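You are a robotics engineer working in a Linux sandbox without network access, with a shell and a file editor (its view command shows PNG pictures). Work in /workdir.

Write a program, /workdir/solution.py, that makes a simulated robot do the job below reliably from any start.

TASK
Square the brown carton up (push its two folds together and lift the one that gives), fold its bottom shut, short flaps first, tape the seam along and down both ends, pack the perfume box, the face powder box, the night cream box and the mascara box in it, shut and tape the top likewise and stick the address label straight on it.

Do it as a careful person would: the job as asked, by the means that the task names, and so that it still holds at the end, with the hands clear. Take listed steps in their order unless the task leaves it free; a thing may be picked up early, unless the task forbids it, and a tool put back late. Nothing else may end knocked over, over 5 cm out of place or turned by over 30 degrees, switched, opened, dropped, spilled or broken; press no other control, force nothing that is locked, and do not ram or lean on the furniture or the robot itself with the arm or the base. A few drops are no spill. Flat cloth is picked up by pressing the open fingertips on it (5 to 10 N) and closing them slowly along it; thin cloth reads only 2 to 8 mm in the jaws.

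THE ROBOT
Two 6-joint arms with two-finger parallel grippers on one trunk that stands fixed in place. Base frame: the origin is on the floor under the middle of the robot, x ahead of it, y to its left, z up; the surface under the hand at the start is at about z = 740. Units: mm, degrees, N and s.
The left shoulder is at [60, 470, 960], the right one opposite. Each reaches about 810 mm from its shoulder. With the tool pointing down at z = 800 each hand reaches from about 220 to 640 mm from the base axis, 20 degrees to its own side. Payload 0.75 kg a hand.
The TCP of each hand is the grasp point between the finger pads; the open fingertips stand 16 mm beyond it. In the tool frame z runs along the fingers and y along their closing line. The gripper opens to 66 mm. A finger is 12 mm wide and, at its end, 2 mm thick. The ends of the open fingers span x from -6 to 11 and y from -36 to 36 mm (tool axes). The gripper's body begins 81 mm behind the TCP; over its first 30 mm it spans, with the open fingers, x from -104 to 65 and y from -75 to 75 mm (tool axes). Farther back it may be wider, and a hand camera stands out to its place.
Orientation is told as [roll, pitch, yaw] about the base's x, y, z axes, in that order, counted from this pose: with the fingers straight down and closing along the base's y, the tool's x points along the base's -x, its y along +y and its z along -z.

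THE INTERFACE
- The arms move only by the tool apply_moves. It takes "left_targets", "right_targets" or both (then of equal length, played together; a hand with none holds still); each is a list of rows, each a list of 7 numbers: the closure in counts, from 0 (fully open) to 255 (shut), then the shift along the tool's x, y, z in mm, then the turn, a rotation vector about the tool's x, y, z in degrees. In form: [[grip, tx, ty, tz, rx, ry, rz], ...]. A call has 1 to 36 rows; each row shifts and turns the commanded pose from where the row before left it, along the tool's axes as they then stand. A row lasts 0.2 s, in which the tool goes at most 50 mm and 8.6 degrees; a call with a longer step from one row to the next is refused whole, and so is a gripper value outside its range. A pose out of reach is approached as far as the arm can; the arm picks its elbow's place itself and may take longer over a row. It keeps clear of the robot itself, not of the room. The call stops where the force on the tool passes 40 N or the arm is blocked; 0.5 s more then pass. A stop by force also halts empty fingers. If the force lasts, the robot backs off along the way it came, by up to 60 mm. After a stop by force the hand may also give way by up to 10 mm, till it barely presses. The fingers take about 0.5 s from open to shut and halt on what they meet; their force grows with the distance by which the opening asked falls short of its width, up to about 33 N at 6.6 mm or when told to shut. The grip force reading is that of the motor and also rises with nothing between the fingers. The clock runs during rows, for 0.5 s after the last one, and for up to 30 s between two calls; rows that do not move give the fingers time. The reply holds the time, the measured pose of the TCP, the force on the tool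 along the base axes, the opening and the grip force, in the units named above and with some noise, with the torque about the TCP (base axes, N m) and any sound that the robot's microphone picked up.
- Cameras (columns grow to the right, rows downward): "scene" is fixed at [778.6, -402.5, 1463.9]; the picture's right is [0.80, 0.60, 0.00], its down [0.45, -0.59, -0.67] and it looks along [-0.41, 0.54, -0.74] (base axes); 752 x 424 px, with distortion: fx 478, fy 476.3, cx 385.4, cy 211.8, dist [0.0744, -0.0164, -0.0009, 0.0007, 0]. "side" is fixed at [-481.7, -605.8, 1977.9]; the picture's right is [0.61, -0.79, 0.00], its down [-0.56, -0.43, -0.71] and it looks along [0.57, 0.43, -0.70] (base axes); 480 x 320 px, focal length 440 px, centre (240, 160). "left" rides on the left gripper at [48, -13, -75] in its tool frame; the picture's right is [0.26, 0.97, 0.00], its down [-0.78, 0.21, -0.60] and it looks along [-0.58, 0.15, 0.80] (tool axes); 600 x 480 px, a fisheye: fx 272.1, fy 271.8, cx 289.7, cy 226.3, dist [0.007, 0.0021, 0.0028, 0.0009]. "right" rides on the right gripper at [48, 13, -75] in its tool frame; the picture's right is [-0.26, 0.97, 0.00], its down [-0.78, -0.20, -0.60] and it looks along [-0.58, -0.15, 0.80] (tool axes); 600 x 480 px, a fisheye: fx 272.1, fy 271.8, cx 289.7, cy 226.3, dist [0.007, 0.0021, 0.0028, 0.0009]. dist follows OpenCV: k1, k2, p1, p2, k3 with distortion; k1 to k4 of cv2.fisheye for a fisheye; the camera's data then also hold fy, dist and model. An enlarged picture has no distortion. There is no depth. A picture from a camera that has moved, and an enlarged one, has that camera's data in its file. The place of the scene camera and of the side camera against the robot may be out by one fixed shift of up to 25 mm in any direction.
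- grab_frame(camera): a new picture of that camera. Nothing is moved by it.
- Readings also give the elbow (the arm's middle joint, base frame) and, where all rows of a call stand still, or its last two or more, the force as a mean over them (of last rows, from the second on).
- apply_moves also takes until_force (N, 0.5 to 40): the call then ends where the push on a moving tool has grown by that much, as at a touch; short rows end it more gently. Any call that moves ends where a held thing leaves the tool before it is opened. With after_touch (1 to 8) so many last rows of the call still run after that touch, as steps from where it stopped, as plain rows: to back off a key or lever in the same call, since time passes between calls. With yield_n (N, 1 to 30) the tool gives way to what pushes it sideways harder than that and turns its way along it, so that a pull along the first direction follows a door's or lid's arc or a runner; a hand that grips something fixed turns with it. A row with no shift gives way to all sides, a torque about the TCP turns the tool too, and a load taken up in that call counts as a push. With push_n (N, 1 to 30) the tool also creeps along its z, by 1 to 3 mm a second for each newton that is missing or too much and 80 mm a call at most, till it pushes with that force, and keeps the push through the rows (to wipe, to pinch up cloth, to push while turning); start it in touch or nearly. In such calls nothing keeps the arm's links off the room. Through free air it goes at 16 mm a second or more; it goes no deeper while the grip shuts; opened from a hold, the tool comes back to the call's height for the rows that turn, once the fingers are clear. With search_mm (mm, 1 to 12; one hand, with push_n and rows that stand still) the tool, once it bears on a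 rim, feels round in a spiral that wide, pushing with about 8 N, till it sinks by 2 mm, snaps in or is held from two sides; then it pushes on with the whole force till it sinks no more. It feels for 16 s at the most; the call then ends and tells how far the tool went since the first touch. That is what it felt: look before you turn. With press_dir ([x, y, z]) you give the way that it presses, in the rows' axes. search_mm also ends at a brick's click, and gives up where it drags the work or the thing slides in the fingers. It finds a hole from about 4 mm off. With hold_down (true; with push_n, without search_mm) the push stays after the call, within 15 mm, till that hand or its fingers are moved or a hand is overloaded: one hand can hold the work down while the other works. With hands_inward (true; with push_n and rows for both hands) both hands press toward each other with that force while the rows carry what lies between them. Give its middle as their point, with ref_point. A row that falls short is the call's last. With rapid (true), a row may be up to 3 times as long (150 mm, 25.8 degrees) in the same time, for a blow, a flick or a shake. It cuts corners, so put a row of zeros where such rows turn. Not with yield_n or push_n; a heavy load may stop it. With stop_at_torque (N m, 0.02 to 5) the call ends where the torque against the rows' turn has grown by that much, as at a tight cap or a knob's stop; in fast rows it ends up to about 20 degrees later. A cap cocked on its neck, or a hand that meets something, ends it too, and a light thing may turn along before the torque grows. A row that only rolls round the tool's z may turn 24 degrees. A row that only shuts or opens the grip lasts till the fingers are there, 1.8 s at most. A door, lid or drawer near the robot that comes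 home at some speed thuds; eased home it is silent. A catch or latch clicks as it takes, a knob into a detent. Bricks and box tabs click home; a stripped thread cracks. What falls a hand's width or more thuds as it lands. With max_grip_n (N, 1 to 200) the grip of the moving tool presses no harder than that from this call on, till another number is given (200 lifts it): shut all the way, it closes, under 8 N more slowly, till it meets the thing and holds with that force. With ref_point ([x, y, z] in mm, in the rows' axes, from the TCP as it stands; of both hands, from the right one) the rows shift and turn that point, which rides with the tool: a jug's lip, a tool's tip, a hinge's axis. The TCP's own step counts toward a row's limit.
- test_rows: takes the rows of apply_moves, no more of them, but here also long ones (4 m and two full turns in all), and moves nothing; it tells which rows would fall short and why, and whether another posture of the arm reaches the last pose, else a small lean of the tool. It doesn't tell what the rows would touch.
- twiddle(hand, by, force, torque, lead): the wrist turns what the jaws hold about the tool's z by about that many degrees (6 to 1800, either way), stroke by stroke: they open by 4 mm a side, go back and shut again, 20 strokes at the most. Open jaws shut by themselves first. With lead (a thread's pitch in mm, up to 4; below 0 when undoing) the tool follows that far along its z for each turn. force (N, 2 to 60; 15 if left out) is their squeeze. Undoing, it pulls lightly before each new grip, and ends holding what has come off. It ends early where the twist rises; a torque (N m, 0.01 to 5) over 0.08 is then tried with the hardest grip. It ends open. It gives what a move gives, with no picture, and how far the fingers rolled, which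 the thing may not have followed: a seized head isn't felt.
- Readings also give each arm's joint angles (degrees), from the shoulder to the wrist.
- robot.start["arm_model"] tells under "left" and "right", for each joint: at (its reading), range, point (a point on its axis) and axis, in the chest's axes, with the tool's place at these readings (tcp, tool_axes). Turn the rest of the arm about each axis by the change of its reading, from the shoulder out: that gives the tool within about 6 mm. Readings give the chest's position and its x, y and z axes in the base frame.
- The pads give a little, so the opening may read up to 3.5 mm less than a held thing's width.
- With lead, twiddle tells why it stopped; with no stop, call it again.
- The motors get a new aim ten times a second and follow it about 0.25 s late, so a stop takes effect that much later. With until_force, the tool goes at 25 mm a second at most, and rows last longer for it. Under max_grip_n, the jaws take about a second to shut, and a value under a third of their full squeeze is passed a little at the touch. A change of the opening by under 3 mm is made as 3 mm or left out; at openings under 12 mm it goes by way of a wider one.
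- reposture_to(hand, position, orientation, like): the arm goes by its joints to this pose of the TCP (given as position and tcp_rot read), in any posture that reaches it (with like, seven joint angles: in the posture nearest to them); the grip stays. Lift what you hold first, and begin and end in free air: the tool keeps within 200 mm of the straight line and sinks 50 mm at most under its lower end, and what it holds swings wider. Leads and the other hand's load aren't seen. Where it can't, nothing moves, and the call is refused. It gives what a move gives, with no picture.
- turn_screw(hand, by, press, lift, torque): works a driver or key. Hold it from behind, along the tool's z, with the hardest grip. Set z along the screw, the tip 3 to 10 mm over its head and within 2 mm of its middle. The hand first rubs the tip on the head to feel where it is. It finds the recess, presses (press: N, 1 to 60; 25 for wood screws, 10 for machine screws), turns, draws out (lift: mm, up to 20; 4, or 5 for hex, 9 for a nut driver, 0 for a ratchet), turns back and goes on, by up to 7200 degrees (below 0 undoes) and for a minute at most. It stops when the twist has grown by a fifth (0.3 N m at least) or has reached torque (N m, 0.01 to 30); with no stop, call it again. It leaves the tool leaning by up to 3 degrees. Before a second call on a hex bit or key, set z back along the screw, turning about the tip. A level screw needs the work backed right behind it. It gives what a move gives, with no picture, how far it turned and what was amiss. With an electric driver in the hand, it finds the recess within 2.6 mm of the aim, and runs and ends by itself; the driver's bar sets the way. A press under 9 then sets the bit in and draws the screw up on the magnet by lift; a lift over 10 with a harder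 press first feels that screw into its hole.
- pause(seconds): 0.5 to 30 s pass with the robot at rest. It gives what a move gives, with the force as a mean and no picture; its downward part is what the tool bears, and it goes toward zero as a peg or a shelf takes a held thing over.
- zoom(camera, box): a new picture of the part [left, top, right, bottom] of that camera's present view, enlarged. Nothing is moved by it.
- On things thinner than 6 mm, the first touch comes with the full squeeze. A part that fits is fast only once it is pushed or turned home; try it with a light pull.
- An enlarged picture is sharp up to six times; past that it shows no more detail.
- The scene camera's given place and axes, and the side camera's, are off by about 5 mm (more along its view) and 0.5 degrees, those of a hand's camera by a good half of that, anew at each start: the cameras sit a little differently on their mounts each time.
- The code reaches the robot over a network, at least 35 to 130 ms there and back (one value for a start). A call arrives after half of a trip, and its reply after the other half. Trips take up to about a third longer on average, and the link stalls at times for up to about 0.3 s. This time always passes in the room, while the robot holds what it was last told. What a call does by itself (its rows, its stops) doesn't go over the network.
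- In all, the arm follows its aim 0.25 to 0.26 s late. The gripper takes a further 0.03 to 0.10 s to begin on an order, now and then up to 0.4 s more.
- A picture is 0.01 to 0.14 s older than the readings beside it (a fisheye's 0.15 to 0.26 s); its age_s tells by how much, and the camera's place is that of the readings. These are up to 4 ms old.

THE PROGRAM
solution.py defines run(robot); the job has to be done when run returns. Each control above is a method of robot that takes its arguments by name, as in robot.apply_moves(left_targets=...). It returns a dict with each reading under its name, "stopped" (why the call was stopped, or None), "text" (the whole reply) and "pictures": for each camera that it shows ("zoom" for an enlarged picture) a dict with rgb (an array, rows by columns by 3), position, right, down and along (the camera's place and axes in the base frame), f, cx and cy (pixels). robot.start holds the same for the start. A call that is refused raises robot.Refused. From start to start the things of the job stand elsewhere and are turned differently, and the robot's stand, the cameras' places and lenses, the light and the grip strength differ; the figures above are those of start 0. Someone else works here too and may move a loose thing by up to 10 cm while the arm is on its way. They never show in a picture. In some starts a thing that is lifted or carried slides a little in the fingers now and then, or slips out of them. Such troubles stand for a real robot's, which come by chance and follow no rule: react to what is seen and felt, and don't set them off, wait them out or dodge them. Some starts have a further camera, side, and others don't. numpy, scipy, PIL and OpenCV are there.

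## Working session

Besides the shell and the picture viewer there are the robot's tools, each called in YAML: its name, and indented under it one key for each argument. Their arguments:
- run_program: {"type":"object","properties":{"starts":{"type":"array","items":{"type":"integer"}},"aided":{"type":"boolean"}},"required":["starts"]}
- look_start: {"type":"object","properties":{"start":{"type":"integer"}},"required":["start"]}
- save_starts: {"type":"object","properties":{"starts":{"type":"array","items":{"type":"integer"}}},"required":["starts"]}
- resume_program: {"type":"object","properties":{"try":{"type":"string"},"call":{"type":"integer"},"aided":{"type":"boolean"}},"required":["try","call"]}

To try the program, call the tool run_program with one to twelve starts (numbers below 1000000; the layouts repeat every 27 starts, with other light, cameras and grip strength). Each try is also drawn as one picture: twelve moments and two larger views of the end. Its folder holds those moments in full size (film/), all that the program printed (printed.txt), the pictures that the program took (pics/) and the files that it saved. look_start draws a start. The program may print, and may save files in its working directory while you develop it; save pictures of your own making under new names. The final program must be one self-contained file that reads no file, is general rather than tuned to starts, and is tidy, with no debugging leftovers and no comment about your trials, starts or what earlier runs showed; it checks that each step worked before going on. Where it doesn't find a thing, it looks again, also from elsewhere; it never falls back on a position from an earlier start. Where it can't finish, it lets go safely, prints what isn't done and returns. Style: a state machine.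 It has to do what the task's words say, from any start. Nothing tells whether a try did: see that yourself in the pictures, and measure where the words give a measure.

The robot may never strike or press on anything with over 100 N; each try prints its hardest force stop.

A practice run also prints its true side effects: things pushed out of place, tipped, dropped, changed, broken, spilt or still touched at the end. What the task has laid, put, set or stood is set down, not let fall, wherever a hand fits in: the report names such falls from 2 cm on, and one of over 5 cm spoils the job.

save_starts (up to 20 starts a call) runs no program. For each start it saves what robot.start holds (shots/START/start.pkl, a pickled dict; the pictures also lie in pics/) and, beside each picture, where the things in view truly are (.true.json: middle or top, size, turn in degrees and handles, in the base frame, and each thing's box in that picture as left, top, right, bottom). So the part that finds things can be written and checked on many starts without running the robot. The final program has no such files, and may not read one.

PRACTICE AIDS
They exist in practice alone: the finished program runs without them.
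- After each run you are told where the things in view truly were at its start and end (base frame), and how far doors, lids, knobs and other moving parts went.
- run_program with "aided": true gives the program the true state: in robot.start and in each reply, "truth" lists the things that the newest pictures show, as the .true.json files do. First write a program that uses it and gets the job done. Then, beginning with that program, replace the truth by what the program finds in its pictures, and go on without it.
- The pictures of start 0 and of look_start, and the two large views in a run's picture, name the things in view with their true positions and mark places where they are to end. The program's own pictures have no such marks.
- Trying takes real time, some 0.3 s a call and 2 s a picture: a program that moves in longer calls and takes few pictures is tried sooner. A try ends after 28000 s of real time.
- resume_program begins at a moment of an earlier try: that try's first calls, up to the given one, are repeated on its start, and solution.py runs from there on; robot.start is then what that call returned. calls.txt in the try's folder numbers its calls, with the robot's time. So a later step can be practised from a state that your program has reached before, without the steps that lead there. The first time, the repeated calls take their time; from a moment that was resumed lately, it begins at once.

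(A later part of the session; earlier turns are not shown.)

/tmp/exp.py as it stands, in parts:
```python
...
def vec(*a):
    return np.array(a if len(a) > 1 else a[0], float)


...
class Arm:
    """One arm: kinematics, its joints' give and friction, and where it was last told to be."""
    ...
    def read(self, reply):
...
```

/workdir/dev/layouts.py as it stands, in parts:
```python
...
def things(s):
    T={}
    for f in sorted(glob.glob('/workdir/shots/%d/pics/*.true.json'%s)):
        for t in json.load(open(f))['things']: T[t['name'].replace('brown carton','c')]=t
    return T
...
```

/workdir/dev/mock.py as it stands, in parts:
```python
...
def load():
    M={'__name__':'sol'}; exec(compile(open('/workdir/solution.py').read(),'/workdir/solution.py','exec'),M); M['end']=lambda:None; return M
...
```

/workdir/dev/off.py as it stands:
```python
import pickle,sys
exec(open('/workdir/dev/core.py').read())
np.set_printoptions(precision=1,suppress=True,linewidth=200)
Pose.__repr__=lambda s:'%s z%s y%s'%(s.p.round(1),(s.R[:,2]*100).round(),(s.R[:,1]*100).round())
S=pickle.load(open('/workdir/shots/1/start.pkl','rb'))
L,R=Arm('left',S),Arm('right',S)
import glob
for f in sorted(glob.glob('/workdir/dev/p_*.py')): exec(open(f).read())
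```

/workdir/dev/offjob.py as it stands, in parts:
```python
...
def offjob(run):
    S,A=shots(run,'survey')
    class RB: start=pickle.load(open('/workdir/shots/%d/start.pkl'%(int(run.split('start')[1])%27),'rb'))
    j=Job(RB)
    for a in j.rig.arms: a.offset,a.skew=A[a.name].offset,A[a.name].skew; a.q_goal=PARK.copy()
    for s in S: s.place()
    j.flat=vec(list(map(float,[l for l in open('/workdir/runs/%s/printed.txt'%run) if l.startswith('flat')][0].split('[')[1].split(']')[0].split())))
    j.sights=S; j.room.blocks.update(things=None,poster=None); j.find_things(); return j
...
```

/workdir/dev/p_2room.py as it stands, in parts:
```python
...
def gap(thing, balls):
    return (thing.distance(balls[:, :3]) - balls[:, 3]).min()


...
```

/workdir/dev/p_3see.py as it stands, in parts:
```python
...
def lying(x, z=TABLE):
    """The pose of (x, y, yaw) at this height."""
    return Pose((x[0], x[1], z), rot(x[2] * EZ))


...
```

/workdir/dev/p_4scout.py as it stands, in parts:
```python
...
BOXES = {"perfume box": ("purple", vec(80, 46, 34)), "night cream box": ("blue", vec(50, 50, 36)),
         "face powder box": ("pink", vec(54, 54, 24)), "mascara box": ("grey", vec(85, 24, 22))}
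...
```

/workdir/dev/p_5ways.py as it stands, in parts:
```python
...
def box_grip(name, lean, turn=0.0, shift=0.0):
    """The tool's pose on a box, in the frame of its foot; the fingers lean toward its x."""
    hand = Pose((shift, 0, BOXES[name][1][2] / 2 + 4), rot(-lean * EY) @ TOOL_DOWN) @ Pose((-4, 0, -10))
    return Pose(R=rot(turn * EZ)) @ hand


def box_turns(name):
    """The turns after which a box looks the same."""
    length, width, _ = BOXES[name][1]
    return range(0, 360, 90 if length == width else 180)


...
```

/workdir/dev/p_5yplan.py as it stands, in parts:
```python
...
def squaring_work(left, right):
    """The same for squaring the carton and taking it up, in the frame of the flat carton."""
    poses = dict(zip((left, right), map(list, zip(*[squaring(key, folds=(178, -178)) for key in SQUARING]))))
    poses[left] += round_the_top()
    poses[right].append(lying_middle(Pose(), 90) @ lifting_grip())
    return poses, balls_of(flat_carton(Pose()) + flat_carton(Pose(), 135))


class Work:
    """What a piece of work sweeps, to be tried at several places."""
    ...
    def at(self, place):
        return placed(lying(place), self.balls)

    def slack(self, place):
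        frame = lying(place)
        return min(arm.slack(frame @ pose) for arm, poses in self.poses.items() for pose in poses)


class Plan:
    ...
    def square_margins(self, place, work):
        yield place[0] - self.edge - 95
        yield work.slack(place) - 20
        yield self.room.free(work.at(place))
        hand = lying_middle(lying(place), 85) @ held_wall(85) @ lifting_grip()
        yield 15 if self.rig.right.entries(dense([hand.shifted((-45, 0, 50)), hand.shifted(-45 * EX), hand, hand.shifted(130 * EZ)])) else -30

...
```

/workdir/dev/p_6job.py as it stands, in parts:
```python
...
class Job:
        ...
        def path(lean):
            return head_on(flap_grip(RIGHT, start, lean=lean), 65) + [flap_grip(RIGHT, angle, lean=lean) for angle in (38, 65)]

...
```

```bash
cd /workdir/dev; cat p_2room.py harness.py
```

```text
# ---------------------------------------------------------------- keeping clear

def shell(x0, x1, y0, y1, z0, z1, pitch=22.0):
    """Points all over the faces of a block, as balls of no size."""
    axes = [np.linspace(a, b, int(np.ceil((b - a) / pitch)) + 1) for a, b in ((x0, x1), (y0, y1), (z0, z1))]
    grid = np.stack(np.meshgrid(*axes, indexing="ij"), -1).reshape(-1, 3)
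    grid = grid[((grid == grid.min(0)) | (grid == grid.max(0))).any(1)]
    return np.c_[grid, np.zeros(len(grid))]


PALM = np.vstack([shell(-24, 28, -75, 75, -111, -77), shell(20, 68, -28, 28, -98, -72),
                  shell(-104, -44, -22, 22, -152, -105), shell(-44, -20, -22, 22, -105, -85),
                  [[0, 0, -135, 32], [0, 0, -165, 32], [0, 0, -200, 38]]])


def fingers(width):
    """Balls along the edges of both fingers at this opening."""
    balls = []
    for t in np.linspace(0, 1, 5):
        for x in (-1 - 24 * t, 10 + 20 * t):
            for y in (width / 2, width / 2 + 2 + 26 * t):
                balls += [[x, y, 16 - 76 * t, 0], [x, -y, 16 - 76 * t, 0]]
    return vec(balls)


class Block:
    """A box in the room: its middle pose and its size."""

    def __init__(self, pose, size):
        self.pose, self.size = pose, vec(size)

    def distance(self, points):
        d = np.abs((points - self.pose.p) @ self.pose.R) - self.size / 2
        return np.linalg.norm(np.maximum(d, 0), axis=-1) + np.minimum(d.max(-1), 0)


class Group:
    """Blocks taken as one thing."""

    def __init__(self, blocks):
        self.blocks = blocks

    def distance(self, points):
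        return np.min([block.distance(points) for block in self.blocks], 0)


def placed(pose, balls):
    return np.c_[pose @ balls[:, :3], balls[:, 3]]


def balls_of(blocks):
    return np.vstack([placed(b.pose, shell(*np.outer(b.size, (-0.5, 0.5)).ravel())) for b in blocks])


def swept(poses, width=0.0):
    """Balls of the hand at all these poses."""
    hand = np.vstack([PALM, fingers(width)])
    return np.vstack([placed(pose, hand) for pose in poses])


def thinned(balls, pitch=12.0):
    return balls[np.unique(np.round(balls / pitch), axis=0, return_index=True)[1]]


def gap(thing, balls):
    return (thing.distance(balls[:, :3]) - balls[:, 3]).min()


class Room:
    """What the arms have to keep clear of, and ways round it."""

    def __init__(self, rig):
        self.rig = rig
        self.blocks = {"table": Block(Pose((700, 0, TABLE - 50)), (1000, 3000, 100)),
                       "deck": Block(Pose((-122, 0, 738)), (600, 3000, 200))}
        self.carried = {arm: np.zeros((0, 4)) for arm in rig.arms}
        self.random = np.random.default_rng(0)

    def body(self, arm, q, width=None):
        """The arm, its hand and what it carries, as balls (x, y, z, radius)."""
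        pose, joints, _ = arm.chain(q)
        width = (66 if arm.grip < 200 else arm.width) if width is None else width
        hand = np.vstack([PALM, fingers(width), self.carried[arm]])
        t = np.linspace(0, 1, 8)[:, None]
        links = np.vstack([joints[1] + (joints[2] - joints[1]) * t[4:], joints[2] + (joints[4] - joints[2]) * t])
        return np.vstack([placed(pose, hand), np.c_[links, np.full(len(links), 36.0)]])

    def gaps(self, arm, q, width=None, other=None, but=()):
        """The distance from the arm at these joint angles to each thing, and to the balls of the other arm."""
        balls = self.body(arm, q, width)
        gaps = {name: gap(block, balls) for name, block in self.blocks.items() if name not in but}
        if other is not None:
            gaps["other arm"] = (cdist(balls[:, :3], other[:, :3]) - balls[:, 3:] - other[:, 3]).min() - 8
        return gaps

    def free(self, balls, but=("table",)):
        """The least distance from these balls to a thing."""
        Room.worst = min((gap(block, balls), name) for name, block in self.blocks.items() if name not in but)[1]  # DEV
        return min(gap(block, balls) for name, block in self.blocks.items() if name not in but)

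    def partner(self, arm):
        other = self.rig.right if arm is self.rig.left else self.rig.left
        return self.body(other, other.q_goal)

    def clearance(self, arm, qs, width=None, other=None, but=()):
        return min(min(self.gaps(arm, q, width, other, but).values()) for q in qs)

    def route(self, arm, goal, width=None, margin=30.0):
        """Joint angles to pass on a free way to the goal."""
        other, start = self.partner(arm), arm.q_goal
        ends = [self.gaps(arm, q, width, other) for q in (start, goal)]

        def free(q):
            away = [np.abs(q - end).max() for end in (start, goal)]
            gaps = self.gaps(arm, q, width, other)
            wide_berth = min(gaps.values()) - 40 if len(self.carried[arm]) else gaps["other arm"]
            if abs(q[4]) < STRETCHED + 2 and wide_berth < 110 and away[0] > 15:      # a change of posture would be refused
                return False
            return all(d >= min(margin, *(e[name] - 4 + 0.4 * a for e, a in zip(ends, away))) for name, d in gaps.items())

        def joined(a, b):
            n = int(np.abs((b - a) * (1, 1, 1, 0.5, 0.5, 0.3)).sum() / 2.5) + 2
            return all(free(a + t * (b - a)) for t in self.random.permutation(np.linspace(0, 1, n)))

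        if len(self.carried[arm]):      # a straight line tilts the load least
            line = arm.follow(dense([arm.fk(start), arm.fk(goal)], 20), start)
            if line is not None and np.abs(line[-1] - goal).max() < 5 and np.abs(line[:, 4]).min() > STRETCHED and all(map(free, line)):
                return [*line[4:-2:4], goal]
        if joined(start, goal):
            return [goal]
        trees = [[start]], [[goal]]
        for attempt in range(600):
            spread = vec(20, 25, 25, 30, 30, 30) * min(1.5, 0.3 + attempt / 60)
            q = start + self.random.random() * (goal - start) + spread * self.random.normal(size=6)
            q = np.clip(q, arm.limits[:, 0] + 8, arm.limits[:, 1] - 8)
            tcp = arm.fk(q).p
            if not (150 < tcp[0] < 680 and tcp[2] < 1300 and abs(q[0]) < 85 and free(q)):
                continue
            links = []
            for tree in trees:
                near = sorted(tree, key=lambda way: np.abs(way[-1] - q).sum())[:3]
                links.append(next((way for way in near if joined(way[-1], q)), None))
            if links[0] and links[1]:
                return links[0][1:] + [q] + links[1][::-1]
            for tree, way in zip(trees, links):
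                if way:
                    tree.append(way + [q])
        raise Trouble("no free way for the %s arm" % arm.name)

    def travel(self, arm, q, grip=None):
        """Take the arm to these joint angles without touching anything."""
        for tries_left in (2, 1, 0):
            try:
                for stop in self.route(arm, q, None if grip is None else 66):
                    self.rig.swing(arm, stop, grip)
                return
            except Stopped as why:
                print("travel", arm.name, why, arm.q, stop)  # DEV
                if not tries_left or (len(self.carried[arm]) and arm.width < 0.8):
                    raise

    def choose(self, arm, paths, width=None, but=(), enough=15.0):
        """Of several paths, the first that is clear enough, or the clearest: (its number, joint angles, clearance)."""
        best = None
        for rank, ways in enumerate(paths):
            if not all(arm.slack(pose) > 8 for pose in ways):
                continue
            for qs in arm.entries(dense(ways)):
                room = self.clearance(arm, qs, width, None, but)
                score = min(room, enough) - 0.3 * rank - 0.004 * np.abs(qs[0] - arm.q_goal).sum() - 2 * (qs[0, 4] < 0)
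                if best is None or score > best[0]:
                    best = score, rank, qs, room
            if best and best[3] > enough - 0.3 * rank:
                break
        if best is None:
            raise Trouble("the %s arm has no posture for its way" % arm.name)
        return best[1:]

    def enter(self, arm, paths, grip, but=("carton", "table")):
        """Go to the beginning of the best of these paths; returns its number."""
        rank, qs, room = self.choose(arm, paths, None if grip is None else 66 * (1 - grip / 255), but)
        print("   enter", arm.name, rank, qs[0].round(), qs[-1].round(), round(room))  # DEV
        if room < -4:
            raise Trouble("no room for the %s hand" % arm.name)
        self.travel(arm, qs[0], grip)
        return rank


# ---- dev only
import pickle, time, os, glob, io, traceback
np.set_printoptions(precision=1,suppress=True,linewidth=220)
Pose.__repr__=lambda s:'%s z%s y%s'%(s.p.round(1),(s.R[:,2]*100).round(),(s.R[:,1]*100).round())
class Dev:
    """wraps the robot: counts calls, keeps pictures and truth"""
    def __init__(s,robot): s.r=robot; s.start=robot.start; s.Refused=robot.Refused; s.n=0; s.T={}; s.shots=[]; s.heard=[]; s.t=0; s.said=[]
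    def __getattr__(s,k):
        f=getattr(s.r,k)
        def call(**a):
            s.n+=1; r=f(**a); s.t=r.get('time_s',s.t)
            if r.get('pictures') and r.get('truth'): s.last={t['name'].replace('brown carton','c'):t for t in r['truth']}; s.T.update(s.last)
            s.heard+=[l.replace('heard: ','') for l in r.get('text','').split('\n') if l.startswith('heard')]
            if r.get('stopped'): print('   [%d stop: %s]'%(s.n,str(r['stopped'])[:70]))
            return r
        return call
class Saver(pickle.Pickler):
    def persistent_id(s,o):
        if isinstance(o,type) and globals().get(o.__name__) is o: return o.__name__
        if isinstance(o,Dev): return 'DEV'
class Loader(pickle.Unpickler):
    def persistent_load(s,k): return globals()[k]
_sight=Sight.__init__
def sight(self,picture,arm):
    _sight(self,picture,arm)
    self.png,self.meta,self.w=cv2.imencode('.png',picture['rgb'])[1],{k:v for k,v in picture.items() if k!='rgb'},arm.width
    if 'DEV' in globals(): DEV.shots.append(dict(n=DEV.n,state=JOB.state,arm=arm.name,q=arm.q.copy(),reading=(arm.reading.p,arm.reading.R),offset=arm.offset.copy(),skew=arm.skew.copy(),width=arm.width,tone=arm.table_tone,
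        meta={k:v for k,v in picture.items() if k!='rgb'},png=self.png,truth=getattr(DEV,'last',{})))
Sight.__init__=sight
def _get(s): return s.png,s.meta,s.arm,s.q,s.mount,s.hidden.astype(bool).tobytes()[:0],s.w
def _set(s,v): s.later=v
def wake(s):
    png,meta,arm,q,mount,_,w=s.later; keep=arm.q,arm.width; arm.q,arm.width=q,w; _sight(s,dict(meta,rgb=cv2.imdecode(png,1)),arm); arm.q,arm.width=keep; s.mount=mount; s.place(); s.png,s.meta,s.w=png,meta,w
Sight.__getstate__=_get; Sight.__setstate__=_set
def heard():
    h=DEV.heard[:]; DEV.heard.clear(); return h
def TT(cams=('scene','side')):
    T={}
    for c in cams:
        try: DEV.last={}; DEV.grab_frame(camera=c); T.update(DEV.last)
        except DEV.Refused: pass
        if sum(k.startswith('c ') for k in T)>6: break
    return T
def szoom(P,half=50,cam='scene'):
    u,v=JOB.views[cam].project(vec(P)); w,h=(752,424) if cam=='scene' else (480,320); u=np.clip(u,half*1.3,w-half*1.3); v=np.clip(v,half,h-half)
    DEV.last={}; DEV.zoom(camera=cam,box=[int(u-half*1.3),int(v-half),int(u+half*1.3),int(v+half)]); return DEV.last
CP={'left wall':(101.7,0,0),'right wall':(-101.7,0,0),'back wall':(0,71.7,0)}
CV={'left bottom flap':(100,0,-42),'right bottom flap':(-100,0,-42),'left top flap':(100,0,42),'right top flap':(-100,0,42),
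    'front bottom flap':(0,-70,-46),'back bottom flap':(0,70,-46),'front top flap':(0,-70,46),'back top flap':(0,70,46)}
def cpose(T):
    A=[];B=[]
    for k,p in CP.items():
        if 'c '+k in T: A.append(p);B.append(T['c '+k]['centre'])
    for k,p in CV.items():
        if 'c '+k in T: A.append(p);B.append(T['c '+k]['pivot'])
    if 'c' in T: A.append((0,-71.7,0));B.append(T['c']['centre'])
    if len(A)<3: return Pose()
    A=vec(A);B=vec(B); R=Rotation.align_vectors(B-B.mean(0),A-A.mean(0))[0].as_matrix()
    return Pose(B.mean(0)-R@A.mean(0),R)
def flaps(T): return ' '.join('%s=%d'%(''.join(w[0] for w in n.split()[1:3]),round(float(str(t['now']).split()[0]))) for n,t in sorted(T.items()) if 'now' in t and n.startswith('c '))
def tell(tag='',T=None):
    T=TT() if T is None else T; c=cpose(T); print('  T',tag,c.p.round(),'hd %.1f up %.2f'%(wrap(place_of(c)[2],180),c.R[2,2]),flaps(T),*heard())
    return T
def truecarton(job,T):
    c=cpose(T)
    if c.R[:,2]@job.carton.R[:,2]<0: c=c@Pose(R=rot((180,0,0)))
    if c.R[:,0]@job.carton.R[:,0]<0: c=c@Pose(R=rot((0,0,180)))
    return c
def check_carton(job,T=None):
    T=T or TT(); d=job.carton.inv()@truecarton(job,T); print('  true-seen',d.p,rotvec(d.R),flaps(T))
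def report(job,tag,zoom=0):
    T=TT(('side',))
    if len(T)<9: T=TT(('scene',))|T
    if zoom: szoom(job.carton.p+(0,0,50),zoom)
    d=job.carton.inv()@truecarton(job,T); k='b' if not job.turned else 't'
    print('  R',tag,'moved',d.p.round(),rotvec(d.R).round(),*[w for w in flaps(T).split() if w[1]==k or w[:2]=='lw'],*[a.name[0]+' %s F%s w%.1f'%((job.carton.R.T@(a.pose.p-a.goal.p)).round(),(job.carton.R.T@a.force).round(),a.width) for a in job.rig.arms if a.pose.p[2]<TABLE+300],*heard())
def snapshot(job):
    b=io.BytesIO(); Saver(b).dump(job); pickle.dump((DEV.n,DEV.t,job.state,np.r_[job.left.q,job.right.q],job.start_id),open('snap_%03d.key'%DEV.n,'wb')); open('snap_%03d.job'%DEV.n,'wb').write(b.getvalue())
def restore(robot):
    q=np.r_[robot.start['left_joint angles'],robot.start['right_joint angles']][[0,1,3,4,5,6,7,8,10,11,12,13]] if 'left_joint angles' in robot.start else None
    best=None
    for f in sorted(glob.glob('/workdir/runs/*/snap_*.key'))[::-1]:
        n,t,state,qq,sid=pickle.load(open(f,'rb')); d=abs(t-robot.start['time_s'])*.3+np.abs(q-qq).sum()
        if best is None or d<best[0]-.01: best=d,f,n,t
    print('restored',best); DEV.n,DEV.t=best[2:]
    job=Loader(open(best[1][:-3]+'job','rb')).load()
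    for k,v in Job(DEV).__dict__.items() if 'arm_model' in robot.start else (('troubles',Counter()),('taken',{}),('strokes',0),('holding',dict.fromkeys(job.rig.arms))):
        if k not in job.__dict__: setattr(job,k,dict.fromkeys(job.rig.arms) if k=='holding' else v)
    job.__dict__.pop('gun_grip',None)
    if job.state=='tape': job.state='start_tape'
    if not hasattr(job,'to_do'): job.to_do=[]
    if not hasattr(job.rig,'heard'): job.rig.heard=Counter()
    if not hasattr(job,'stance'): job.stance=Pose(ON_FLAPS*EZ)
    if hasattr(job,'plan'): job.plan.__dict__.pop('slide',None)
    for x in getattr(job,'sights',[]): wake(x)
    for a in job.rig.arms:
        if not hasattr(a,'friction'): a.friction=vec(0.1, 0.65, 0.39, 0.14, 0.17, 0.17)
    return job
END=None; FIRST=None; LOUD=False
def before(job): pass
def after(job): pass
def run(robot):
    global DEV,JOB
    DEV=Dev(robot)
    if robot.start['time_s']>1: JOB=restore(robot); JOB.rig.note(robot.start)
    else:
        JOB=Job(DEV); JOB.start_id=0; JOB.views={k:View(v) for k,v in robot.start['pictures'].items()}
        for v in JOB.views.values(): v.rgb=None
    if FIRST: JOB.state=FIRST
    try:
        before(JOB)
        while JOB.state!=END and JOB.state!='done':
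            t0=time.process_time(); print('== %s (call %d, %.0f s)'%(JOB.state,DEV.n,DEV.t))
            if hasattr(JOB,'advance'): JOB.advance()
            else: JOB.state=getattr(JOB,JOB.state)()
            JOB.rig.note(DEV.pause(seconds=.5)); snapshot(JOB); after(JOB)
            if time.process_time()-t0>15: print('   cpu',round(time.process_time()-t0))
        print('== end at %s (call %d, %.0f s)'%(JOB.state,DEV.n,DEV.t),len(JOB.to_do),'to do')
    except Exception: print(''.join(l for l in traceback.format_exc().splitlines(1) if '^' not in l and '~~' not in l)[-600:],'call',DEV.n)
    pickle.dump(dict(shots=DEV.shots,start={k:v for k,v in robot.start.items() if k!='pictures'},offs=[(a.offset,a.skew) for a in JOB.rig.arms]),open('shots.pkl','wb')); print('-'*2100)
def chop(every=4,zoom=0,upto=99):
    """report inside Job.press"""
    press=Job.press
    def p(self,rows):
        n=max(map(len,rows.values()))
        for k,i in enumerate(range(0,n,every)):
            if k>=upto: raise KeyError
            press(self,{a:r[min(i,len(r)-1):i+every] for a,r in rows.items()}); report(self,'row %d'%(i+every),zoom)
    Job.press=p
def trueroller(job,T):
    t=T.get('red tape gun')
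    if not t or not t.get('handles'): return None
    h,c=job.carton.inv()@vec([t['handles'][0],t['centre']]); d=c-h; a=np.degrees(np.arctan2(-d[2],-d[0]))
    e=gun_at(0,0,0).R@vec(93.4,17.2,0); al=a-np.degrees(np.arctan2(-e[2],-e[0]))
    r=c-gun_at(0,0,al)@vec(93.4,17.2,0); r[1]=c[1]+d[1]*1.45
    return np.r_[r,wrap(al)]
def I(v): return '('+' '.join('%d'%round(x) for x in np.ravel(v))+')'
def gunrep(job,key,zoom=0):
    T=dict(getattr(DEV,'last',{})); L=job.left; G=job.carton.inv()@L.pose@slipped(job.slip).inv(); t=trueroller(job,T)
    F=vec(key[3],0,key[4])-job.carton.R.T@(L.pose@job.gun_grip.inv()@ROLLER-L.goal@job.gun_grip.inv()@ROLLER)/(5.5 if key[2]>50 else 3.2,3,2.5 if key[2]>50 else 4.5)
    print('  G',I(key),'seen',I([*(G@ROLLER),np.degrees(np.arctan2(-G.R[2,0],-G.R[0,0]))]),'true',t is not None and I(t),'F %.1f %.1f'%(F[0],F[2]),'w',L.width,'slip',I(job.slip[[0,2,4,5]]),round(job.share*100),*heard())
    if zoom: szoom(job.carton@G@ROLLER,zoom)
def labelrep(job,tag,half=22):
    R=job.right; P=R.pose@vec(4,0,25) if tag not in('out','L off','end') else job.carton@LABEL_PLACE.p
    T={}
    for c in ('scene','side'):
        try: T.update(szoom(P,half if c=='scene' else half*.7,c))
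        except Exception: pass
    t=T.get('address label'); print('  L',tag,'w',R.width,t and ('in tool',R.pose.inv()@vec(t['centre']),'on carton',job.carton.inv()@vec(t['centre']),'yaw %.1f'%wrap(t['yaw']-place_of(job.carton)[2]),'tilt',t['tilt'],t['size'],t.get('foot_top_z')),'dev',(R.pose.p-R.goal.p).round(),R.force,*heard())
```

```bash
cd /workdir; cat dev/sl.sh; dev/sl.sh 110_start27 380 470; cat /tmp/a.py
```

```text
#!/bin/bash
# sl.sh RUN FROMCALL TOCALL [grep -v pattern] : the printout between two calls
cd /workdir; awk -v a=$2 -v b=$3 '/^== /{match($0,/call [0-9]+/); n=substr($0,RSTART+5,RLENGTH-5)+0} n>=a&&n<b' runs/$1/printed.txt | grep -v "^----" | grep -v "${4:-^ *enter}" | tr -s ' ' | sed 's/\. / /g; s/\.\]/]/g; s/\[ /[/g' | cut -c1-${W:-150}
== hold_short_flaps (call 382, 740 s)
 edges [nan 11.2]
 edges [-31.8 24.2]
 edges [-24.2 31.8]
 edges [-24.2 31.5]
 edges [-25.8 29.8]
 R R off moved [-3 4 0] [0 -0 1] bb=-2 fb=-2 lb=94 lw=87 rb=95 l [-1 1 -3] F[-0 1 4] w66.0 r [0 -0 -2] F[4 6 -2] w0.0
 edges [-29.5 30 ]
 carton [389.2 104.7 26.9 87.4 -0.8 90.1 -1.7 90 ] 0.83 [0.5 0.4 0.3 0.6 0.8 3 1.2 3 ]
 true-seen [3.8 1.2 0.2] [-0 0 -1.4] bb=-2 bt=0 bw=93 fb=-2 ft=1 lb=95 lw=87 rb=95 rw=87
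== trap_short_flaps (call 415, 788 s)
 flap 2.4
 R right 38 moved [2 1 1] [-0 -0 -2] bb=34 fb=-2 lb=95 lw=87 rb=95 l [-2 2 -3] F[-0 0 5] w66.0 r [0 -1 3] F[-1 -3 1] w2.6
 flap 2.6
== fold_long_flaps (call 424, 806 s)
 R left 90 moved [25 -51 2] [-1 0 -9] bb=39 fb=2 lb=83 lw=88 rb=88 l [16 14 -8] F[4 15 10] w0.0 r [20 -38 4] F[-5 -14 3] w2.4
 R R out moved [-70 -18 13] [-11 4 -39] bb=34 fb=0 lb=81 lw=87 rb=88 l [-2 7 -11] F[-1 3 2] w0.0 r [2 -9 -2] F[5 4 -1] w19.7
== shut_lid (call 435, 833 s)
 R held moved [-68 -8 0] [0 -0 -27] bb=58 fb=-5 lb=108 lw=87 rb=89 l [-0 2 -2] F[1 -0 -2] w0.0 r [4 -14 -10] F[5 0 18] w66.0
 carton [423.2 75 26.7 87.4 90 90 90 90 ] 0.02 [9.5 6.5 4.1 3 3 3 3 3 ]
 carton searched [358.4 37.6 0.9 87 90.2 90 90 90 ] 0.8 [0.5 0.4 0.3 0.5 3 3 3 3 ]
 true-seen [6.3 3.6 0.3] [0.2 -0.1 -1.4] bb=59 bt=-1 bw=93 fb=-5 ft=0 lb=110 lt=0 lw=87 rb=89
== take_gun (call 456, 878 s)
 gun [1.9 -0.2 0.3] 0.98
exec(open('/workdir/dev/offjob.py').read())
import io,contextlib
ims=[]
for r in ('110_start39','110_start31','110_start29'):
    with contextlib.redirect_stdout(io.StringIO()): j=offjob(r)
    ims.append(topview(j)[:,50:560]); 
    if '39' in r:
        C=lying((393,107,24),TABLE+ON_BOTTOM); cl=j.room.blocks['clutter']
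        for k in TAPING[-9:]:
            g=C@gun_at(*k); out=[]
            for b in (swept([g@GUN_GRIP],22),balls_of(gun_blocks(g))):
                d=cl.distance(b[:,:3])-b[:,3]; out+=[round(d.min()),b[d.argmin(),:3].round()]
            print(vec(k),*out)
        print([(int(200+8*i),int(h)) for i,h in enumerate(cl.height[:,(230+560)//8]) if h][:12])
        S,_=shots(r,'survey'); T=alltruth(S); print({k:v for k,v in T['carton leaflet'].items() if k in('centre','size','tilt','foot_top_z')})
    if '31' in r:
        w=Work(*squaring_work(*j.rig.arms))
        for x in product((450,470),(90,105,120),(-15,-5,5)): print(x,vec(list(j.plan.square_margins(vec(x),w))).round()[1:],end='; ')
sheet(ims,3)
```

```bash
cd /workdir/dev; cat p_4scout.py
```

```text
# ---------------------------------------------------------------- finding things

BOXES = {"perfume box": ("purple", vec(80, 46, 34)), "night cream box": ("blue", vec(50, 50, 36)),
         "face powder box": ("pink", vec(54, 54, 24)), "mascara box": ("grey", vec(85, 24, 22))}
LABEL, LABEL_Z = vec(40, 60, 0.2), TABLE + 75.5      # its x points off the feeder
GUN_Z = TABLE + 29      # the gun's frame: at its handle, x toward the nose, z up as it lies
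AREA = vec(200, -560), vec(640, 1280)      # the part of the table that is mapped: corner and extent
PARK = vec(0, -20, 100, 0, 80, 0)
SURVEY = [(30, 60, 150), (30, 120, 120), (45, 90, -30), (45, 120, -30), (15, 150, -90),      # tilt, azimuth, roll
          (30, 150, -150), (30, -150, 180), (45, 180, 30)]
BESIDE = [(400, 320, 20, 150), (570, 320, 20, 150), (460, 500, 20, -150), (430, 580, 10, 180, -80), (620, 580, 15, 180, -80)]
MISFIT = vec(1, 0.7, 0.8, 2, 1.2, 4, 2, 2, 2, 0.25, 0.25, 0.25)      # usual size of joint offsets and camera skew


def find_flat(sight):
    """The flat carton in a single picture: (x, y, yaw), the edges found and the share of them that agrees."""
    points = level(*AREA, 6.0, TABLE + 8)
    guess, _ = scan(sight.shows("card", points) - sight.shows("table", points), AREA[0], 6.0, (230, 340), ring=25)

    def shape(x):
        return flat_carton(lying(x, TABLE + x[3]) @ Pose(R=rot((x[4], x[5], 0))))

    x, share, _ = fit([sight], shape, np.r_[guess, 0, 0, 0], (20, 20, 8, 15, 4, 4), "card", (20, 12, 6, 3))
    return x[:3], Match(sight, shape(x), "card", 3), share


def turn_to_slit(sights, place):
    """Of the two ways round of the flat carton, the one whose dark slits the pictures show."""
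    line = vec([(x, 30, 8) for x in (-105, -90, -75, -60, 60, 75, 90, 105)])
    across = line[:, None] + np.arange(-5, 6)[:, None] * EY

    def darkness(yaw):
        shades = [s.pick(s.tone, s.project(lying((*place[:2], yaw)) @ across))[..., 2] for s in sights]
        return np.median([np.ptp(shade, axis=1) for shade in shades])

    return vec(*place[:2], wrap(max((place[2], place[2] + 180), key=darkness)))


def search_carton(sights, shape, guess):
    """The numbers for a shape of the carton, moved and turned to where the pictures show card and no table."""
    x = vec(guess)
    points = lying(x).inv() @ balls_of(shape(x))[::3, :3]

    def worth(place):
        there = lying(place) @ points
        return sum(np.mean(s.shows("card", there) - 4 * s.shows("table", there)) for s in sights)

    for pitch in (24.0, 8.0, 3.0):
        x[:3] = max((x[:3] + vec(step) * (pitch, pitch, pitch / 3) for step in product(range(-5, 6), repeat=3)
                     if pitch > 20 or np.abs(step).max() < 3), key=worth)
    return x


def calibrate(arms, sights):
    """Find the arms' joint offsets and camera skews from pictures of the flat carton.

    Returns the carton's place and, for each picture, the share of its outline that agrees."""
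    places, matches, _ = zip(*[find_flat(s) for s in sights])
    yaws = vec(places)[:, 2]
    middle = min(yaws, key=lambda yaw: np.abs(wrap(yaws - yaw, 180)).sum())
    place = vec(*np.median(places, 0)[:2], middle)
    same_way = np.abs(wrap(yaws - middle)) < 90

    def settle(p):
        for arm, misfit in zip(arms, p[3:].reshape(2, 12) * MISFIT):
            arm.offset, arm.skew = np.split(misfit, 2)
        for s in sights:
            s.place()
        return [corners(flat_carton(lying(place + p[:3] + (0, 0, turn)))) for turn in (180, 0)]

    def residuals(p, scale):
        ways = settle(p)
        return np.concatenate([softened(m.misses(ways[int(way)]), scale) / 2.5 for m, way in zip(matches, same_way)] + [p[3:]])

    p = np.zeros(27)
    for scale in (3.0, 1.5, 1.0):
        p = least_squares(residuals, p, args=(scale,), max_nfev=15).x
        settle(p)
        place, p[:3] = turn_to_slit(sights, place + p[:3]), 0
        shape, same_way = flat_carton(lying(place)), np.ones(len(sights), bool)
        matches = [Match(s, shape, "card", 3) for s in sights]
    return place, vec([np.sum(np.abs(m.misses(corners(shape))) < 1.5) / (len(m.a) + m.doubts + 10) for m in matches])


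def table_ends(sights):
    """The x of the table's near edge and the y of its left end."""
    floor = level(*AREA, 4.0, TABLE)
    bare = solid(sights, floor, 2) == 0
    near = np.percentile(bare[:, np.abs(floor[0, :, 1]) < 400].argmax(0), 25)
    left = np.percentile(bare[int(near) + 5:int(near) + 80, ::-1].argmax(1), 15)
    return AREA[0][0] + 4 * near, floor[0, -1, 1] - 4 * left


def wall_beyond(end):
    return Block(Pose((500, end + 115, 1000)), (2000, 200, 1000))


class Clutter:
    """All else on the table: what no picture could see through."""

    PITCH, LOW = 8.0, 112.0

    def __init__(self, sights, known, edge, end):
        floor = level(*AREA, self.PITCH, TABLE)
        taken = (solid(sights, floor, 2) > 0) & (floor[..., 0] > edge + 12) & (floor[..., 1] < end - 12)
        for block in known:
            taken &= block.distance(floor * (1, 1, 0) + (0, 0, block.pose.p[2])) > 6 + 0.4 * block.size[2]
        taken, height = binary_opening(taken, np.ones((2, 2))), np.zeros(taken.shape)
        for z in np.arange(8, self.LOW + 1, 8):
            taken &= solid(sights, floor + z * EZ, 2) > 0
            height[taken] = z + 4
        for i in range(1, len(height)):      # what is taller, like the poster, leans back
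            height[i, taken[i]] = np.maximum(height[i - 1] + 2.4 * self.PITCH, 80)[taken[i]]
        self.height = height
        filled = height[..., None] > np.arange(0, 400, self.PITCH)
        self.field = np.float32(distance_transform_edt(~filled) - distance_transform_edt(filled) - 0.5 + filled) * self.PITCH

    def distance(self, points):
        cells = (points - (*AREA[0], TABLE)) / self.PITCH
        beyond = np.linalg.norm(cells - np.clip(cells, 0, vec(self.field.shape) - 1), axis=-1)
        return map_coordinates(self.field, np.moveaxis(cells, -1, 0), order=1, mode="nearest") + beyond * self.PITCH


def box_block(name, place, z=TABLE):
    size = BOXES[name][1]
    return Block(lying(place, z + size[2] / 2), size)


def fit_box(name, sights, guess, z=TABLE):
    """Fit a box that stands on the table or, higher up, on the carton."""
    ground = "table" if z == TABLE else "card"
    return fit(sights, lambda x: [box_block(name, x, z)], guess, (10, 10, 15), "not " + ground, (9, 5, 3), 4.0, ground)


def find_box(name, sights, others, area):
    """Search the pictures for a box; returns its place and the share of its outline that agrees."""
    colour, size = BOXES[name]
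    points = level(*area, 3.0, TABLE + size[2] / 2)
    votes = np.mean([s.shows(colour, points) for s in sights], 0)
    body = solid(sights, points) * (1 - solid(sights, points + (size[2] / 2 + 32) * EZ))
    for block in others:
        body *= block.distance(points * (1, 1, 0) + (0, 0, block.pose.p[2])) > 4
    score, best = body * (0.3 + np.minimum(2 * votes, 1)), (None, 0.0)
    for _ in range(3):
        guess, _ = scan(np.float32(score), area[0], 3.0, size[:2])
        place, share, _ = fit_box(name, sights, guess)
        inside = box_block(name, place).distance(points) < 0
        if votes[inside].sum() > 0.1 * inside.sum() and share > best[1]:
            best = place, share
        if best[1] > 0.75:
            break
        score[box_block(name, guess).distance(points) < 5] = 0
    return best


def fit_label(sights, guess, z=LABEL_Z, reaches=(8, 5, 3)):
    return fit(sights, lambda x: [Block(lying(x, z), LABEL)], guess, (8, 8, 10), "white", reaches, 3.0, "not white")


def feeder_blocks(label):
    return [Block(lying(label, TABLE + 38) @ Pose((-66, 0, 0)), (110, 120, 76)), Block(lying(label, LABEL_Z), LABEL + 4)]


def find_label(sights, area):
    """Search the pictures for the label that hangs over the feeder's edge."""
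    points = level(*area, 3.0, LABEL_Z)
    white, above, below = (np.mean([s.shows("white", points + z * EZ) for s in sights], 0) for z in (0, 45, -45))
    score = np.float32((white - np.maximum(above, below)) * solid(sights, points))
    best = None, 0.0
    for _ in range(6):
        guess, _ = scan(score, area[0], 3.0, LABEL[:2])
        score[Block(lying(guess, LABEL_Z), LABEL).distance(points) < 15] = 0
        place, share, _ = fit_label(sights, guess)
        for way in (place, place + (0, 0, 180)):
            body = feeder_blocks(way)[0].pose @ level((-40, -45), (81, 91), 10.0, 10)
            if solid(sights, body, 2).mean() > 0.9 and share > best[1]:
                best = way, share
    return best


def gun_reds(pose):
    """The red parts of the tape gun: its rounded handle and the hub of its roll."""
    handle = [Block(pose @ Pose((4, 0, 0)), (128, *section)) for section in ((21.5, 23), (17, 31), (10, 34))]
    return handle + [Block(pose @ Pose((127, 27.2, 25), rot(a * EZ)), (75.6, 15, 0.5)) for a in np.arange(0, 180, 22.5)]


def gun_blocks(pose):
    return [Block(pose @ Pose((4, 0, -6)), (130, 24, 46)), Block(pose @ Pose((127, 27, 0)), (108, 108, 58)),
            Block(pose @ Pose((205, -10, 0), rot(-45 * EZ)), (100, 45, 58))]


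def fit_gun(sights, guess, reaches=(10, 6, 3)):
    return fit(sights, lambda x: gun_reds(lying(x, GUN_Z)), guess, (10, 10, 6), "red", reaches, 4.0, "not red")


def find_gun(sights, area):
    """Search the pictures for the red hub, then for the handle beside it."""
    def redness(points):
        votes = vec([s.shows("red", points) for s in sights]).sum(0)
        return np.float32(votes / (votes + 0.5 + 3 * sum(s.shows("table", points) for s in sights)))

    hub, _ = scan(redness(level(*area, 4.0, GUN_Z + 25)), area[0], 4.0, (64, 64), (0,))
    places = [place_of(lying((*hub[:2], yaw)) @ Pose((-127, -27, 0))) for yaw in range(0, 360, 3)]
    handle = level((-55, -6), (115, 13), 6.0, 5)
    return fit_gun(sights, max(places, key=lambda x: redness(lying(x, GUN_Z) @ handle).mean()))[:2]


class Scout:
    """Takes the hand cameras to where they see."""

    def __init__(self, rig, room):
        self.rig, self.room = rig, room

    def shot(self, arm):
        self.rig.note(self.rig.robot.pause(seconds=0.5))
        return Sight(self.rig.robot.grab_frame(camera=arm.name)["pictures"][arm.name], arm)

    @staticmethod
    def looking(arm, target, distance, tilt, azimuth, roll):
        """The tool pose whose camera looks at the target past the fingertips; angles count toward the arm's own side."""
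        away = rot(arm.side * azimuth * EZ) @ vec(sind(tilt), 0, cosd(tilt))
        back = rot(arm.side * roll * EZ) @ ((arm.points[1] - target) * (1, 1, 0))
        return Pose(target + distance * away, tool_axes(-away, x=back) @ rot(16 * EY)) @ Pose((-48, 13 * arm.side, 75))

    def look(self, arm, target, distance, tilt, azimuth, roll=0):
        """A picture of the target from about there, as a list; it is empty if the arm cannot get there."""
        other = self.room.partner(arm)
        for lean, swing, spin in sorted(product((0, 12, -12, 24), (0, 20, -20, 45, -45), (0, 30, -30, 70, -70)),
                                        key=lambda change: np.abs(change) @ (2, 1.5, 1)):
            for q in arm.postures(self.looking(arm, vec(target), distance, tilt + lean, azimuth + swing, roll + spin)):
                if 20 < q[4] < 120 and q[1] < 56 and np.abs(q[[3, 5]]).max() < 165 and self.room.clearance(arm, [q], 66, other) > 25:
                    self.room.travel(arm, q, 0)
                    return [self.shot(arm)]
        return []

    def look_round(self, arms, target, views, distance=300):
        """Pictures of the target by these arms, one after the other, each of which ends parked."""
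        sights = []
        self.park(*arms)
        for arm in arms:
            for view in views:
                sights += self.look(arm, target, distance, *view)
            self.park(arm)
        return sights

    def park(self, *arms):
        for arm in arms:
            if np.abs(arm.q_goal - PARK).max() > 5:
                self.room.travel(arm, PARK)

    def survey(self):
        """Pictures from all round the flat carton, and of the table to both sides."""
        self.park(*self.rig.arms)
        round_carton, beside, middle = [], [], None
        for arm in self.rig.arms:
            for x, y, *view in BESIDE[:5 if arm.side > 0 else 3]:
                beside += self.look(arm, (x, y * arm.side, TABLE), 340, *view)
            for x, y in ((440, 60), (520, 0), (400, 200)) if middle is None else ():
                found = [find_flat(s) for s in self.look(arm, (x, y * arm.side, TABLE), 340, 25, 110)]
                if found and found[0][2] > 0.6:
                    middle = vec(*found[0][0][:2], TABLE)
                    break
            if middle is None:
                raise Trouble("the flat carton is not to be seen")
            for view in SURVEY:
                round_carton += self.look(arm, middle, 285, *view)
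            self.park(arm)
        return round_carton, beside
```

```bash
cd /workdir; sed -i '/carton leaflet/d' /tmp/a.py; python3 /tmp/a.py; cat dev/offjob.py; grep -h "stop:" runs/110_*/printed.txt | cut -c1-120
```

```text
[95.  62.5 24. ] 47 [648. 191. 948.] 11 [712. 217. 980.]
[99.  62.5 22. ] 38 [655. 194. 942.] 8 [720. 221. 972.]
[120.5  62.5  20. ] 16 [677. 204. 936.] 4 [725. 223. 956.]
[119.5  44.   20. ] 9 [676. 204. 917.] 1 [720. 221. 948.]
[116.5  42.   20. ] 11 [674. 202. 915.] 1 [721. 221. 935.]
[116.5   5.   20. ] -1 [674. 202. 878.] -6 [702. 213. 891.]
[118.5   8.   45. ] 65 [627. 202. 948.] 34 [ 690.  208. 1019.]
[124.5  11.   62. ] 114 [584. 264. 923.] 98 [546. 143. 794.]
[156.5  19.   62. ] 92 [615. 197. 991.] 69 [575. 156. 802.]
[(648, 20), (656, 44), (664, 52), (672, 76), (680, 92), (688, 111), (696, 130), (704, 149), (712, 168), (720, 76), (728, 76), (736, 68)]
(450, 90, -15) [  7. -10.  15.]; (450, 90, -5) [ 34. -17.  15.]; (450, 90, 5) [ 13. -16.  15.]; (450, 105, -15) [ -6. -10.  15.]; (450, 105, -5) [ 23. -17.  15.]; (450, 105, 5) [  3. -17.  15.]; (450, 120, -15) [-19. -19.  15.]; (450, 120, -5) [ 12. -19.  15.]; (450, 120, 5) [ -8. -19.  15.]; (470, 90, -15) [  3. -14.  15.]; (470, 90, -5) [ 20. -11.  15.]; (470, 90, 5) [ -1. -15.  15.]; (470, 105, -15) [-10. -19.  15.]; (470, 105, -5) [ 10. -11.  15.]; (470, 105, 5) [-11. -17.  15.]; (470, 120, -15) [-23. -19.  15.]; (470, 120, -5) [ -1. -19.  15.]; (470, 120, 5) [-22. -19.  15.]; """offline job from a recorded survey: job=offjob('073_start6')"""
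exec(open('/workdir/dev/ol.py').read())
def offjob(run):
    S,A=shots(run,'survey')
    class RB: start=pickle.load(open('/workdir/shots/%d/start.pkl'%(int(run.split('start')[1])%27),'rb'))
    j=Job(RB)
    for a in j.rig.arms: a.offset,a.skew=A[a.name].offset,A[a.name].skew; a.q_goal=PARK.copy()
    for s in S: s.place()
    j.flat=vec(list(map(float,[l for l in open('/workdir/runs/%s/printed.txt'%run) if l.startswith('flat')][0].split('[')[1].split(']')[0].split())))
    j.sights=S; j.room.blocks.update(things=None,poster=None); j.find_things(); return j
def topview(j,extra=()):
    P=level((150,-500),(650,1250),2.,TABLE+10); im=np.full(P.shape[:2]+(3,),200,np.uint8); im[P[...,0]<j.plan.edge]=120
    for n,b in j.room.blocks.items():
        if n!='table': im[(b.distance(P.reshape(-1,3))<0).reshape(P.shape[:2])]={'carton':(90,150,200),'gun':(0,0,200),'feeder':(40,40,40),'clutter':(0,120,0)}.get(n,(200,0,200))
    px=lambda p:tuple(np.int32((vec(p[:2])-(150,-500))/2)[::-1].tolist())
    for b in j.plan.busy:
        if b[2]-b[3]<TABLE+45: cv2.circle(im,px(b),0,(255,0,0),-1)
    for x,(a,b) in [(j.plan.station,(100,70)),(j.plan.square,(116,170))]+list(extra): cv2.polylines(im,[np.int32([px(lying(x)@(u*a,v*b,0)) for u,v in((1,1),(1,-1),(-1,-1),(-1,1))])],True,(0,255,255),1)
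    return im[::-1,::-1].copy()
   [105 stop: stopped in row 8 (left hand): the held thing left the tool; the comman]
   [109 stop: stopped in row 1 (left hand): the force on the tool passed its limit a]
   [114 stop: stopped in row 4 (left hand): the held thing left the tool; the comman]
```

View /workdir/v/a.png

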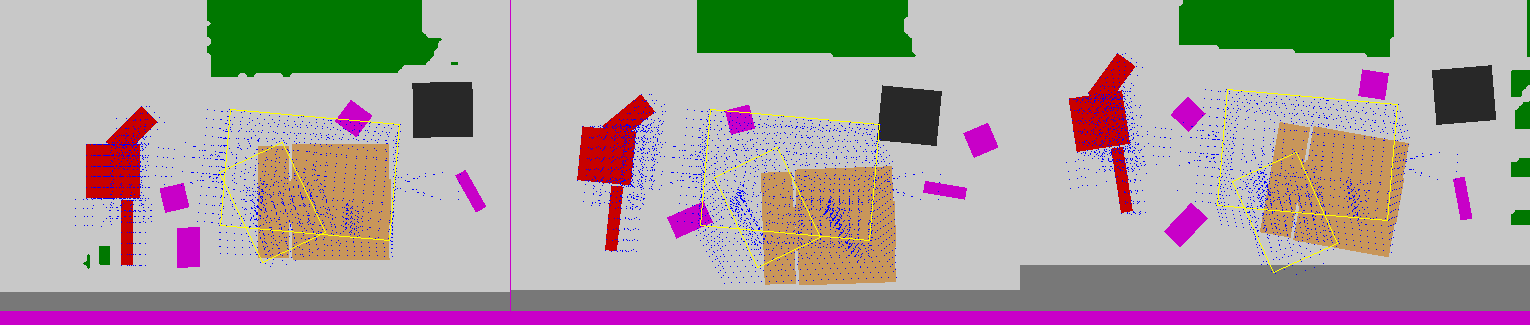

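```bash
cd /workdir; cat > /tmp/a.py <<'E'
exec(open('/workdir/dev/offjob.py').read())
import io,contextlib
with contextlib.redirect_stdout(io.StringIO()): j=offjob('110_start31')
for n in list(BOXES)+['carton']: del j.room.blocks[n]
w=Work(*squaring_work(*j.rig.arms))
print(j.plan.edge)
for x in product((410,430,450,470),(75,90,105,120),(-15,-10,-5,5)):
    b=w.at(vec(x)); print(x,vec(list(j.plan.square_margins(vec(x),w))).round()[[1,3]],[round(gap(j.room.blocks[n],b)) for n in ('gun','feeder','clutter')],end='; ' if x[2]<5 else '\n')
E
python3 /tmp/a.py; cat dev/layouts.py | head -30
```

```text
220.0
(410, 75, -15) [27. 15.] [21, 30, 112]; (410, 75, -10) [44. 15.] [20, 19, 133]; (410, 75, -5) [61. 15.] [21, 6, 136]; (410, 75, 5) [52. 15.] [26, 1, 141]
(410, 90, -15) [14. 15.] [6, 35, 115]; (410, 90, -10) [32. 15.] [5, 22, 134]; (410, 90, -5) [49. 15.] [6, 7, 149]; (410, 90, 5) [41. 15.] [18, -1, 144]
(410, 105, -15) [ 1. 15.] [-9, 38, 118]; (410, 105, -10) [20. 15.] [-9, 18, 137]; (410, 105, -5) [37. 15.] [-9, 14, 152]; (410, 105, 5) [30. 15.] [7, -1, 144]
(410, 120, -15) [-12.  15.] [-19, 36, 121]; (410, 120, -10) [ 7. 15.] [-19, 16, 139]; (410, 120, -5) [25. 15.] [-19, 14, 152]; (410, 120, 5) [19. 15.] [-5, 0, 144]
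(430, 75, -15) [23. 15.] [19, 13, 93]; (430, 75, -10) [41. 15.] [18, -1, 113]; (430, 75, -5) [57. 15.] [19, -12, 132]; (430, 75, 5) [38. 15.] [19, -1, 124]
(430, 90, -15) [11. 15.] [4, 15, 96]; (430, 90, -10) [29. 15.] [3, 2, 115]; (430, 90, -5) [46. 15.] [4, -1, 132]; (430, 90, 5) [28. 15.] [4, -1, 124]
(430, 105, -15) [-2. 15.] [-10, 20, 98]; (430, 105, -10) [17. 15.] [-10, 6, 117]; (430, 105, -5) [34. 15.] [-10, 14, 132]; (430, 105, 5) [17. 15.] [-2, -1, 124]
(430, 120, -15) [-15.  15.] [-19, 19, 102]; (430, 120, -10) [ 4. 15.] [-19, 14, 119]; (430, 120, -5) [21. 15.] [-19, 14, 132]; (430, 120, 5) [ 6. 15.] [-3, -1, 124]
(450, 75, -15) [20. 15.] [8, -7, 73]; (450, 75, -10) [37. 15.] [16, -12, 93]; (450, 75, -5) [45. 15.] [17, -12, 112]; (450, 75, 5) [24. 15.] [17, -2, 104]
(450, 90, -15) [ 7. 15.] [-2, -2, 76]; (450, 90, -10) [25. 15.] [1, -8, 95]; (450, 90, -5) [34. 15.] [2, 1, 112]; (450, 90, 5) [13. 15.] [2, -2, 104]
(450, 105, -15) [-6. 15.] [-10, 0, 79]; (450, 105, -10) [13. 15.] [-10, 7, 97]; (450, 105, -5) [23. 15.] [-10, 3, 112]; (450, 105, 5) [ 3. 15.] [-10, -1, 104]
(450, 120, -15) [-19.  15.] [-19, 13, 82]; (450, 120, -10) [ 0. 15.] [-19, 14, 99]; (450, 120, -5) [12. 15.] [-19, 5, 112]; (450, 120, 5) [-8. 15.] [-19, -1, 104]
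(470, 75, -15) [15. 15.] [-6, -12, 54]; (470, 75, -10) [32. 15.] [7, -12, 73]; (470, 75, -5) [31. 15.] [15, -12, 92]; (470, 75, 5) [ 9. 15.] [15, -13, 84]
(470, 90, -15) [ 3. 15.] [-14, -12, 56]; (470, 90, -10) [20. 15.] [-3, -6, 75]; (470, 90, -5) [20. 15.] [0, -1, 92]; (470, 90, 5) [-1. 15.] [1, -14, 84]
(470, 105, -15) [-10.  15.] [-19, 0, 59]; (470, 105, -10) [ 8. 15.] [-12, 6, 78]; (470, 105, -5) [10. 15.] [-11, -1, 92]; (470, 105, 5) [-11.  15.] [-10, -15, 84]
(470, 120, -15) [-23.  15.] [-19, 14, 63]; (470, 120, -10) [-5. 15.] [-19, 8, 79]; (470, 120, -5) [-1. 15.] [-19, -1, 92]; (470, 120, 5) [-22.  15.] [-19, -16, 84]
import json,glob,numpy as np,cv2
def things(s):
    T={}
    for f in sorted(glob.glob('/workdir/shots/%d/pics/*.true.json'%s)):
        for t in json.load(open(f))['things']: T[t['name'].replace('brown carton','c')]=t
    return T
if __name__=='__main__':
    exec(open('/workdir/dev/off.py').read())
    tiles=[]
    for s in range(27):
        T=things(s); S_=pickle.load(open('/workdir/shots/%d/start.pkl'%s,'rb')); v=View(S_['pictures']['scene'])
        k=2.6; ys,xs=np.meshgrid(np.arange(600,-500,-k),np.arange(850,130,-k))
        im=v.pick(v.rgb,v.project(np.stack([xs,ys,0*xs+745],-1))).copy()
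        P=lambda x,y:(int((600-y)/k),int((850-x)/k))
        for n,t in T.items():
            if 'size' in t and 'centre' in t:
                c=t['centre'];a=np.radians(t['yaw']);u=np.array([np.cos(a),np.sin(a)]);w=np.array([-u[1],u[0]])
                pts=[P(*(np.array(c[:2])+i*u*t['size'][0]/2+j*w*t['size'][1]/2)) for i,j in((1,1),(1,-1),(-1,-1),(-1,1))]
                cv2.polylines(im,[np.array(pts)],True,(255,0,0),1)
        for x in (300,400,500,600): cv2.line(im,P(x,600),P(x,580),(0,0,0),1)
        cv2.drawMarker(im,P(450,60),(0,0,0),0,10)
        cv2.putText(im,str(s),(3,16),0,.6,(255,255,0),2); tiles.append(im[...,::-1])
    tiles.append(0*tiles[0])
    cv2.imwrite('/workdir/v/layouts.png',np.vstack([np.hstack(tiles[i:i+4]) for i in range(0,28,4)]))
```

```bash
cd /workdir; cat > /tmp/a.py <<'E'
exec(open('/workdir/dev/offjob.py').read())
import sys; sys.path.insert(0,'/workdir/dev')
from layouts import things
for s in sorted(int(d) for d in os.listdir('/workdir/shots')):
    T=things(s); st=pickle.load(open('/workdir/shots/%d/start.pkl'%s,'rb')); arms=[Arm(n,st) for n in('left','right')]
    for n in BOXES:
        t=T.get(n)
        if not t: continue
        yaw=t['yaw']+(90 if t['size'][1]>t['size'][0]+3 else 0)
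        foot=lying((*t['centre'][:2],yaw))
        v=[[round(max(a.slack(foot@box_grip(n,l,k)) for k in box_turns(n))) for l in (30,42,50)] for a in arms]
        if max(v[0][1],v[1][1])<45: print(s,n,vec(t['centre'][:2]).round(),round(yaw),v)
print(arms[0].lengths, len(os.listdir('/workdir/shots')))
E
python3 /tmp/a.py; grep "face powder" runs/110_start29/printed.txt | head -3
```

```text
face powder box [629.7 -58.2  81.6] 0.89Traceback (most recent call last):
  File "/tmp/a.py", line 4, in <module>
    for s in sorted(int(d) for d in os.listdir('/workdir/shots')):
                                    ^^
NameError: name 'os' is not defined. Did you forget to import 'os'?
```

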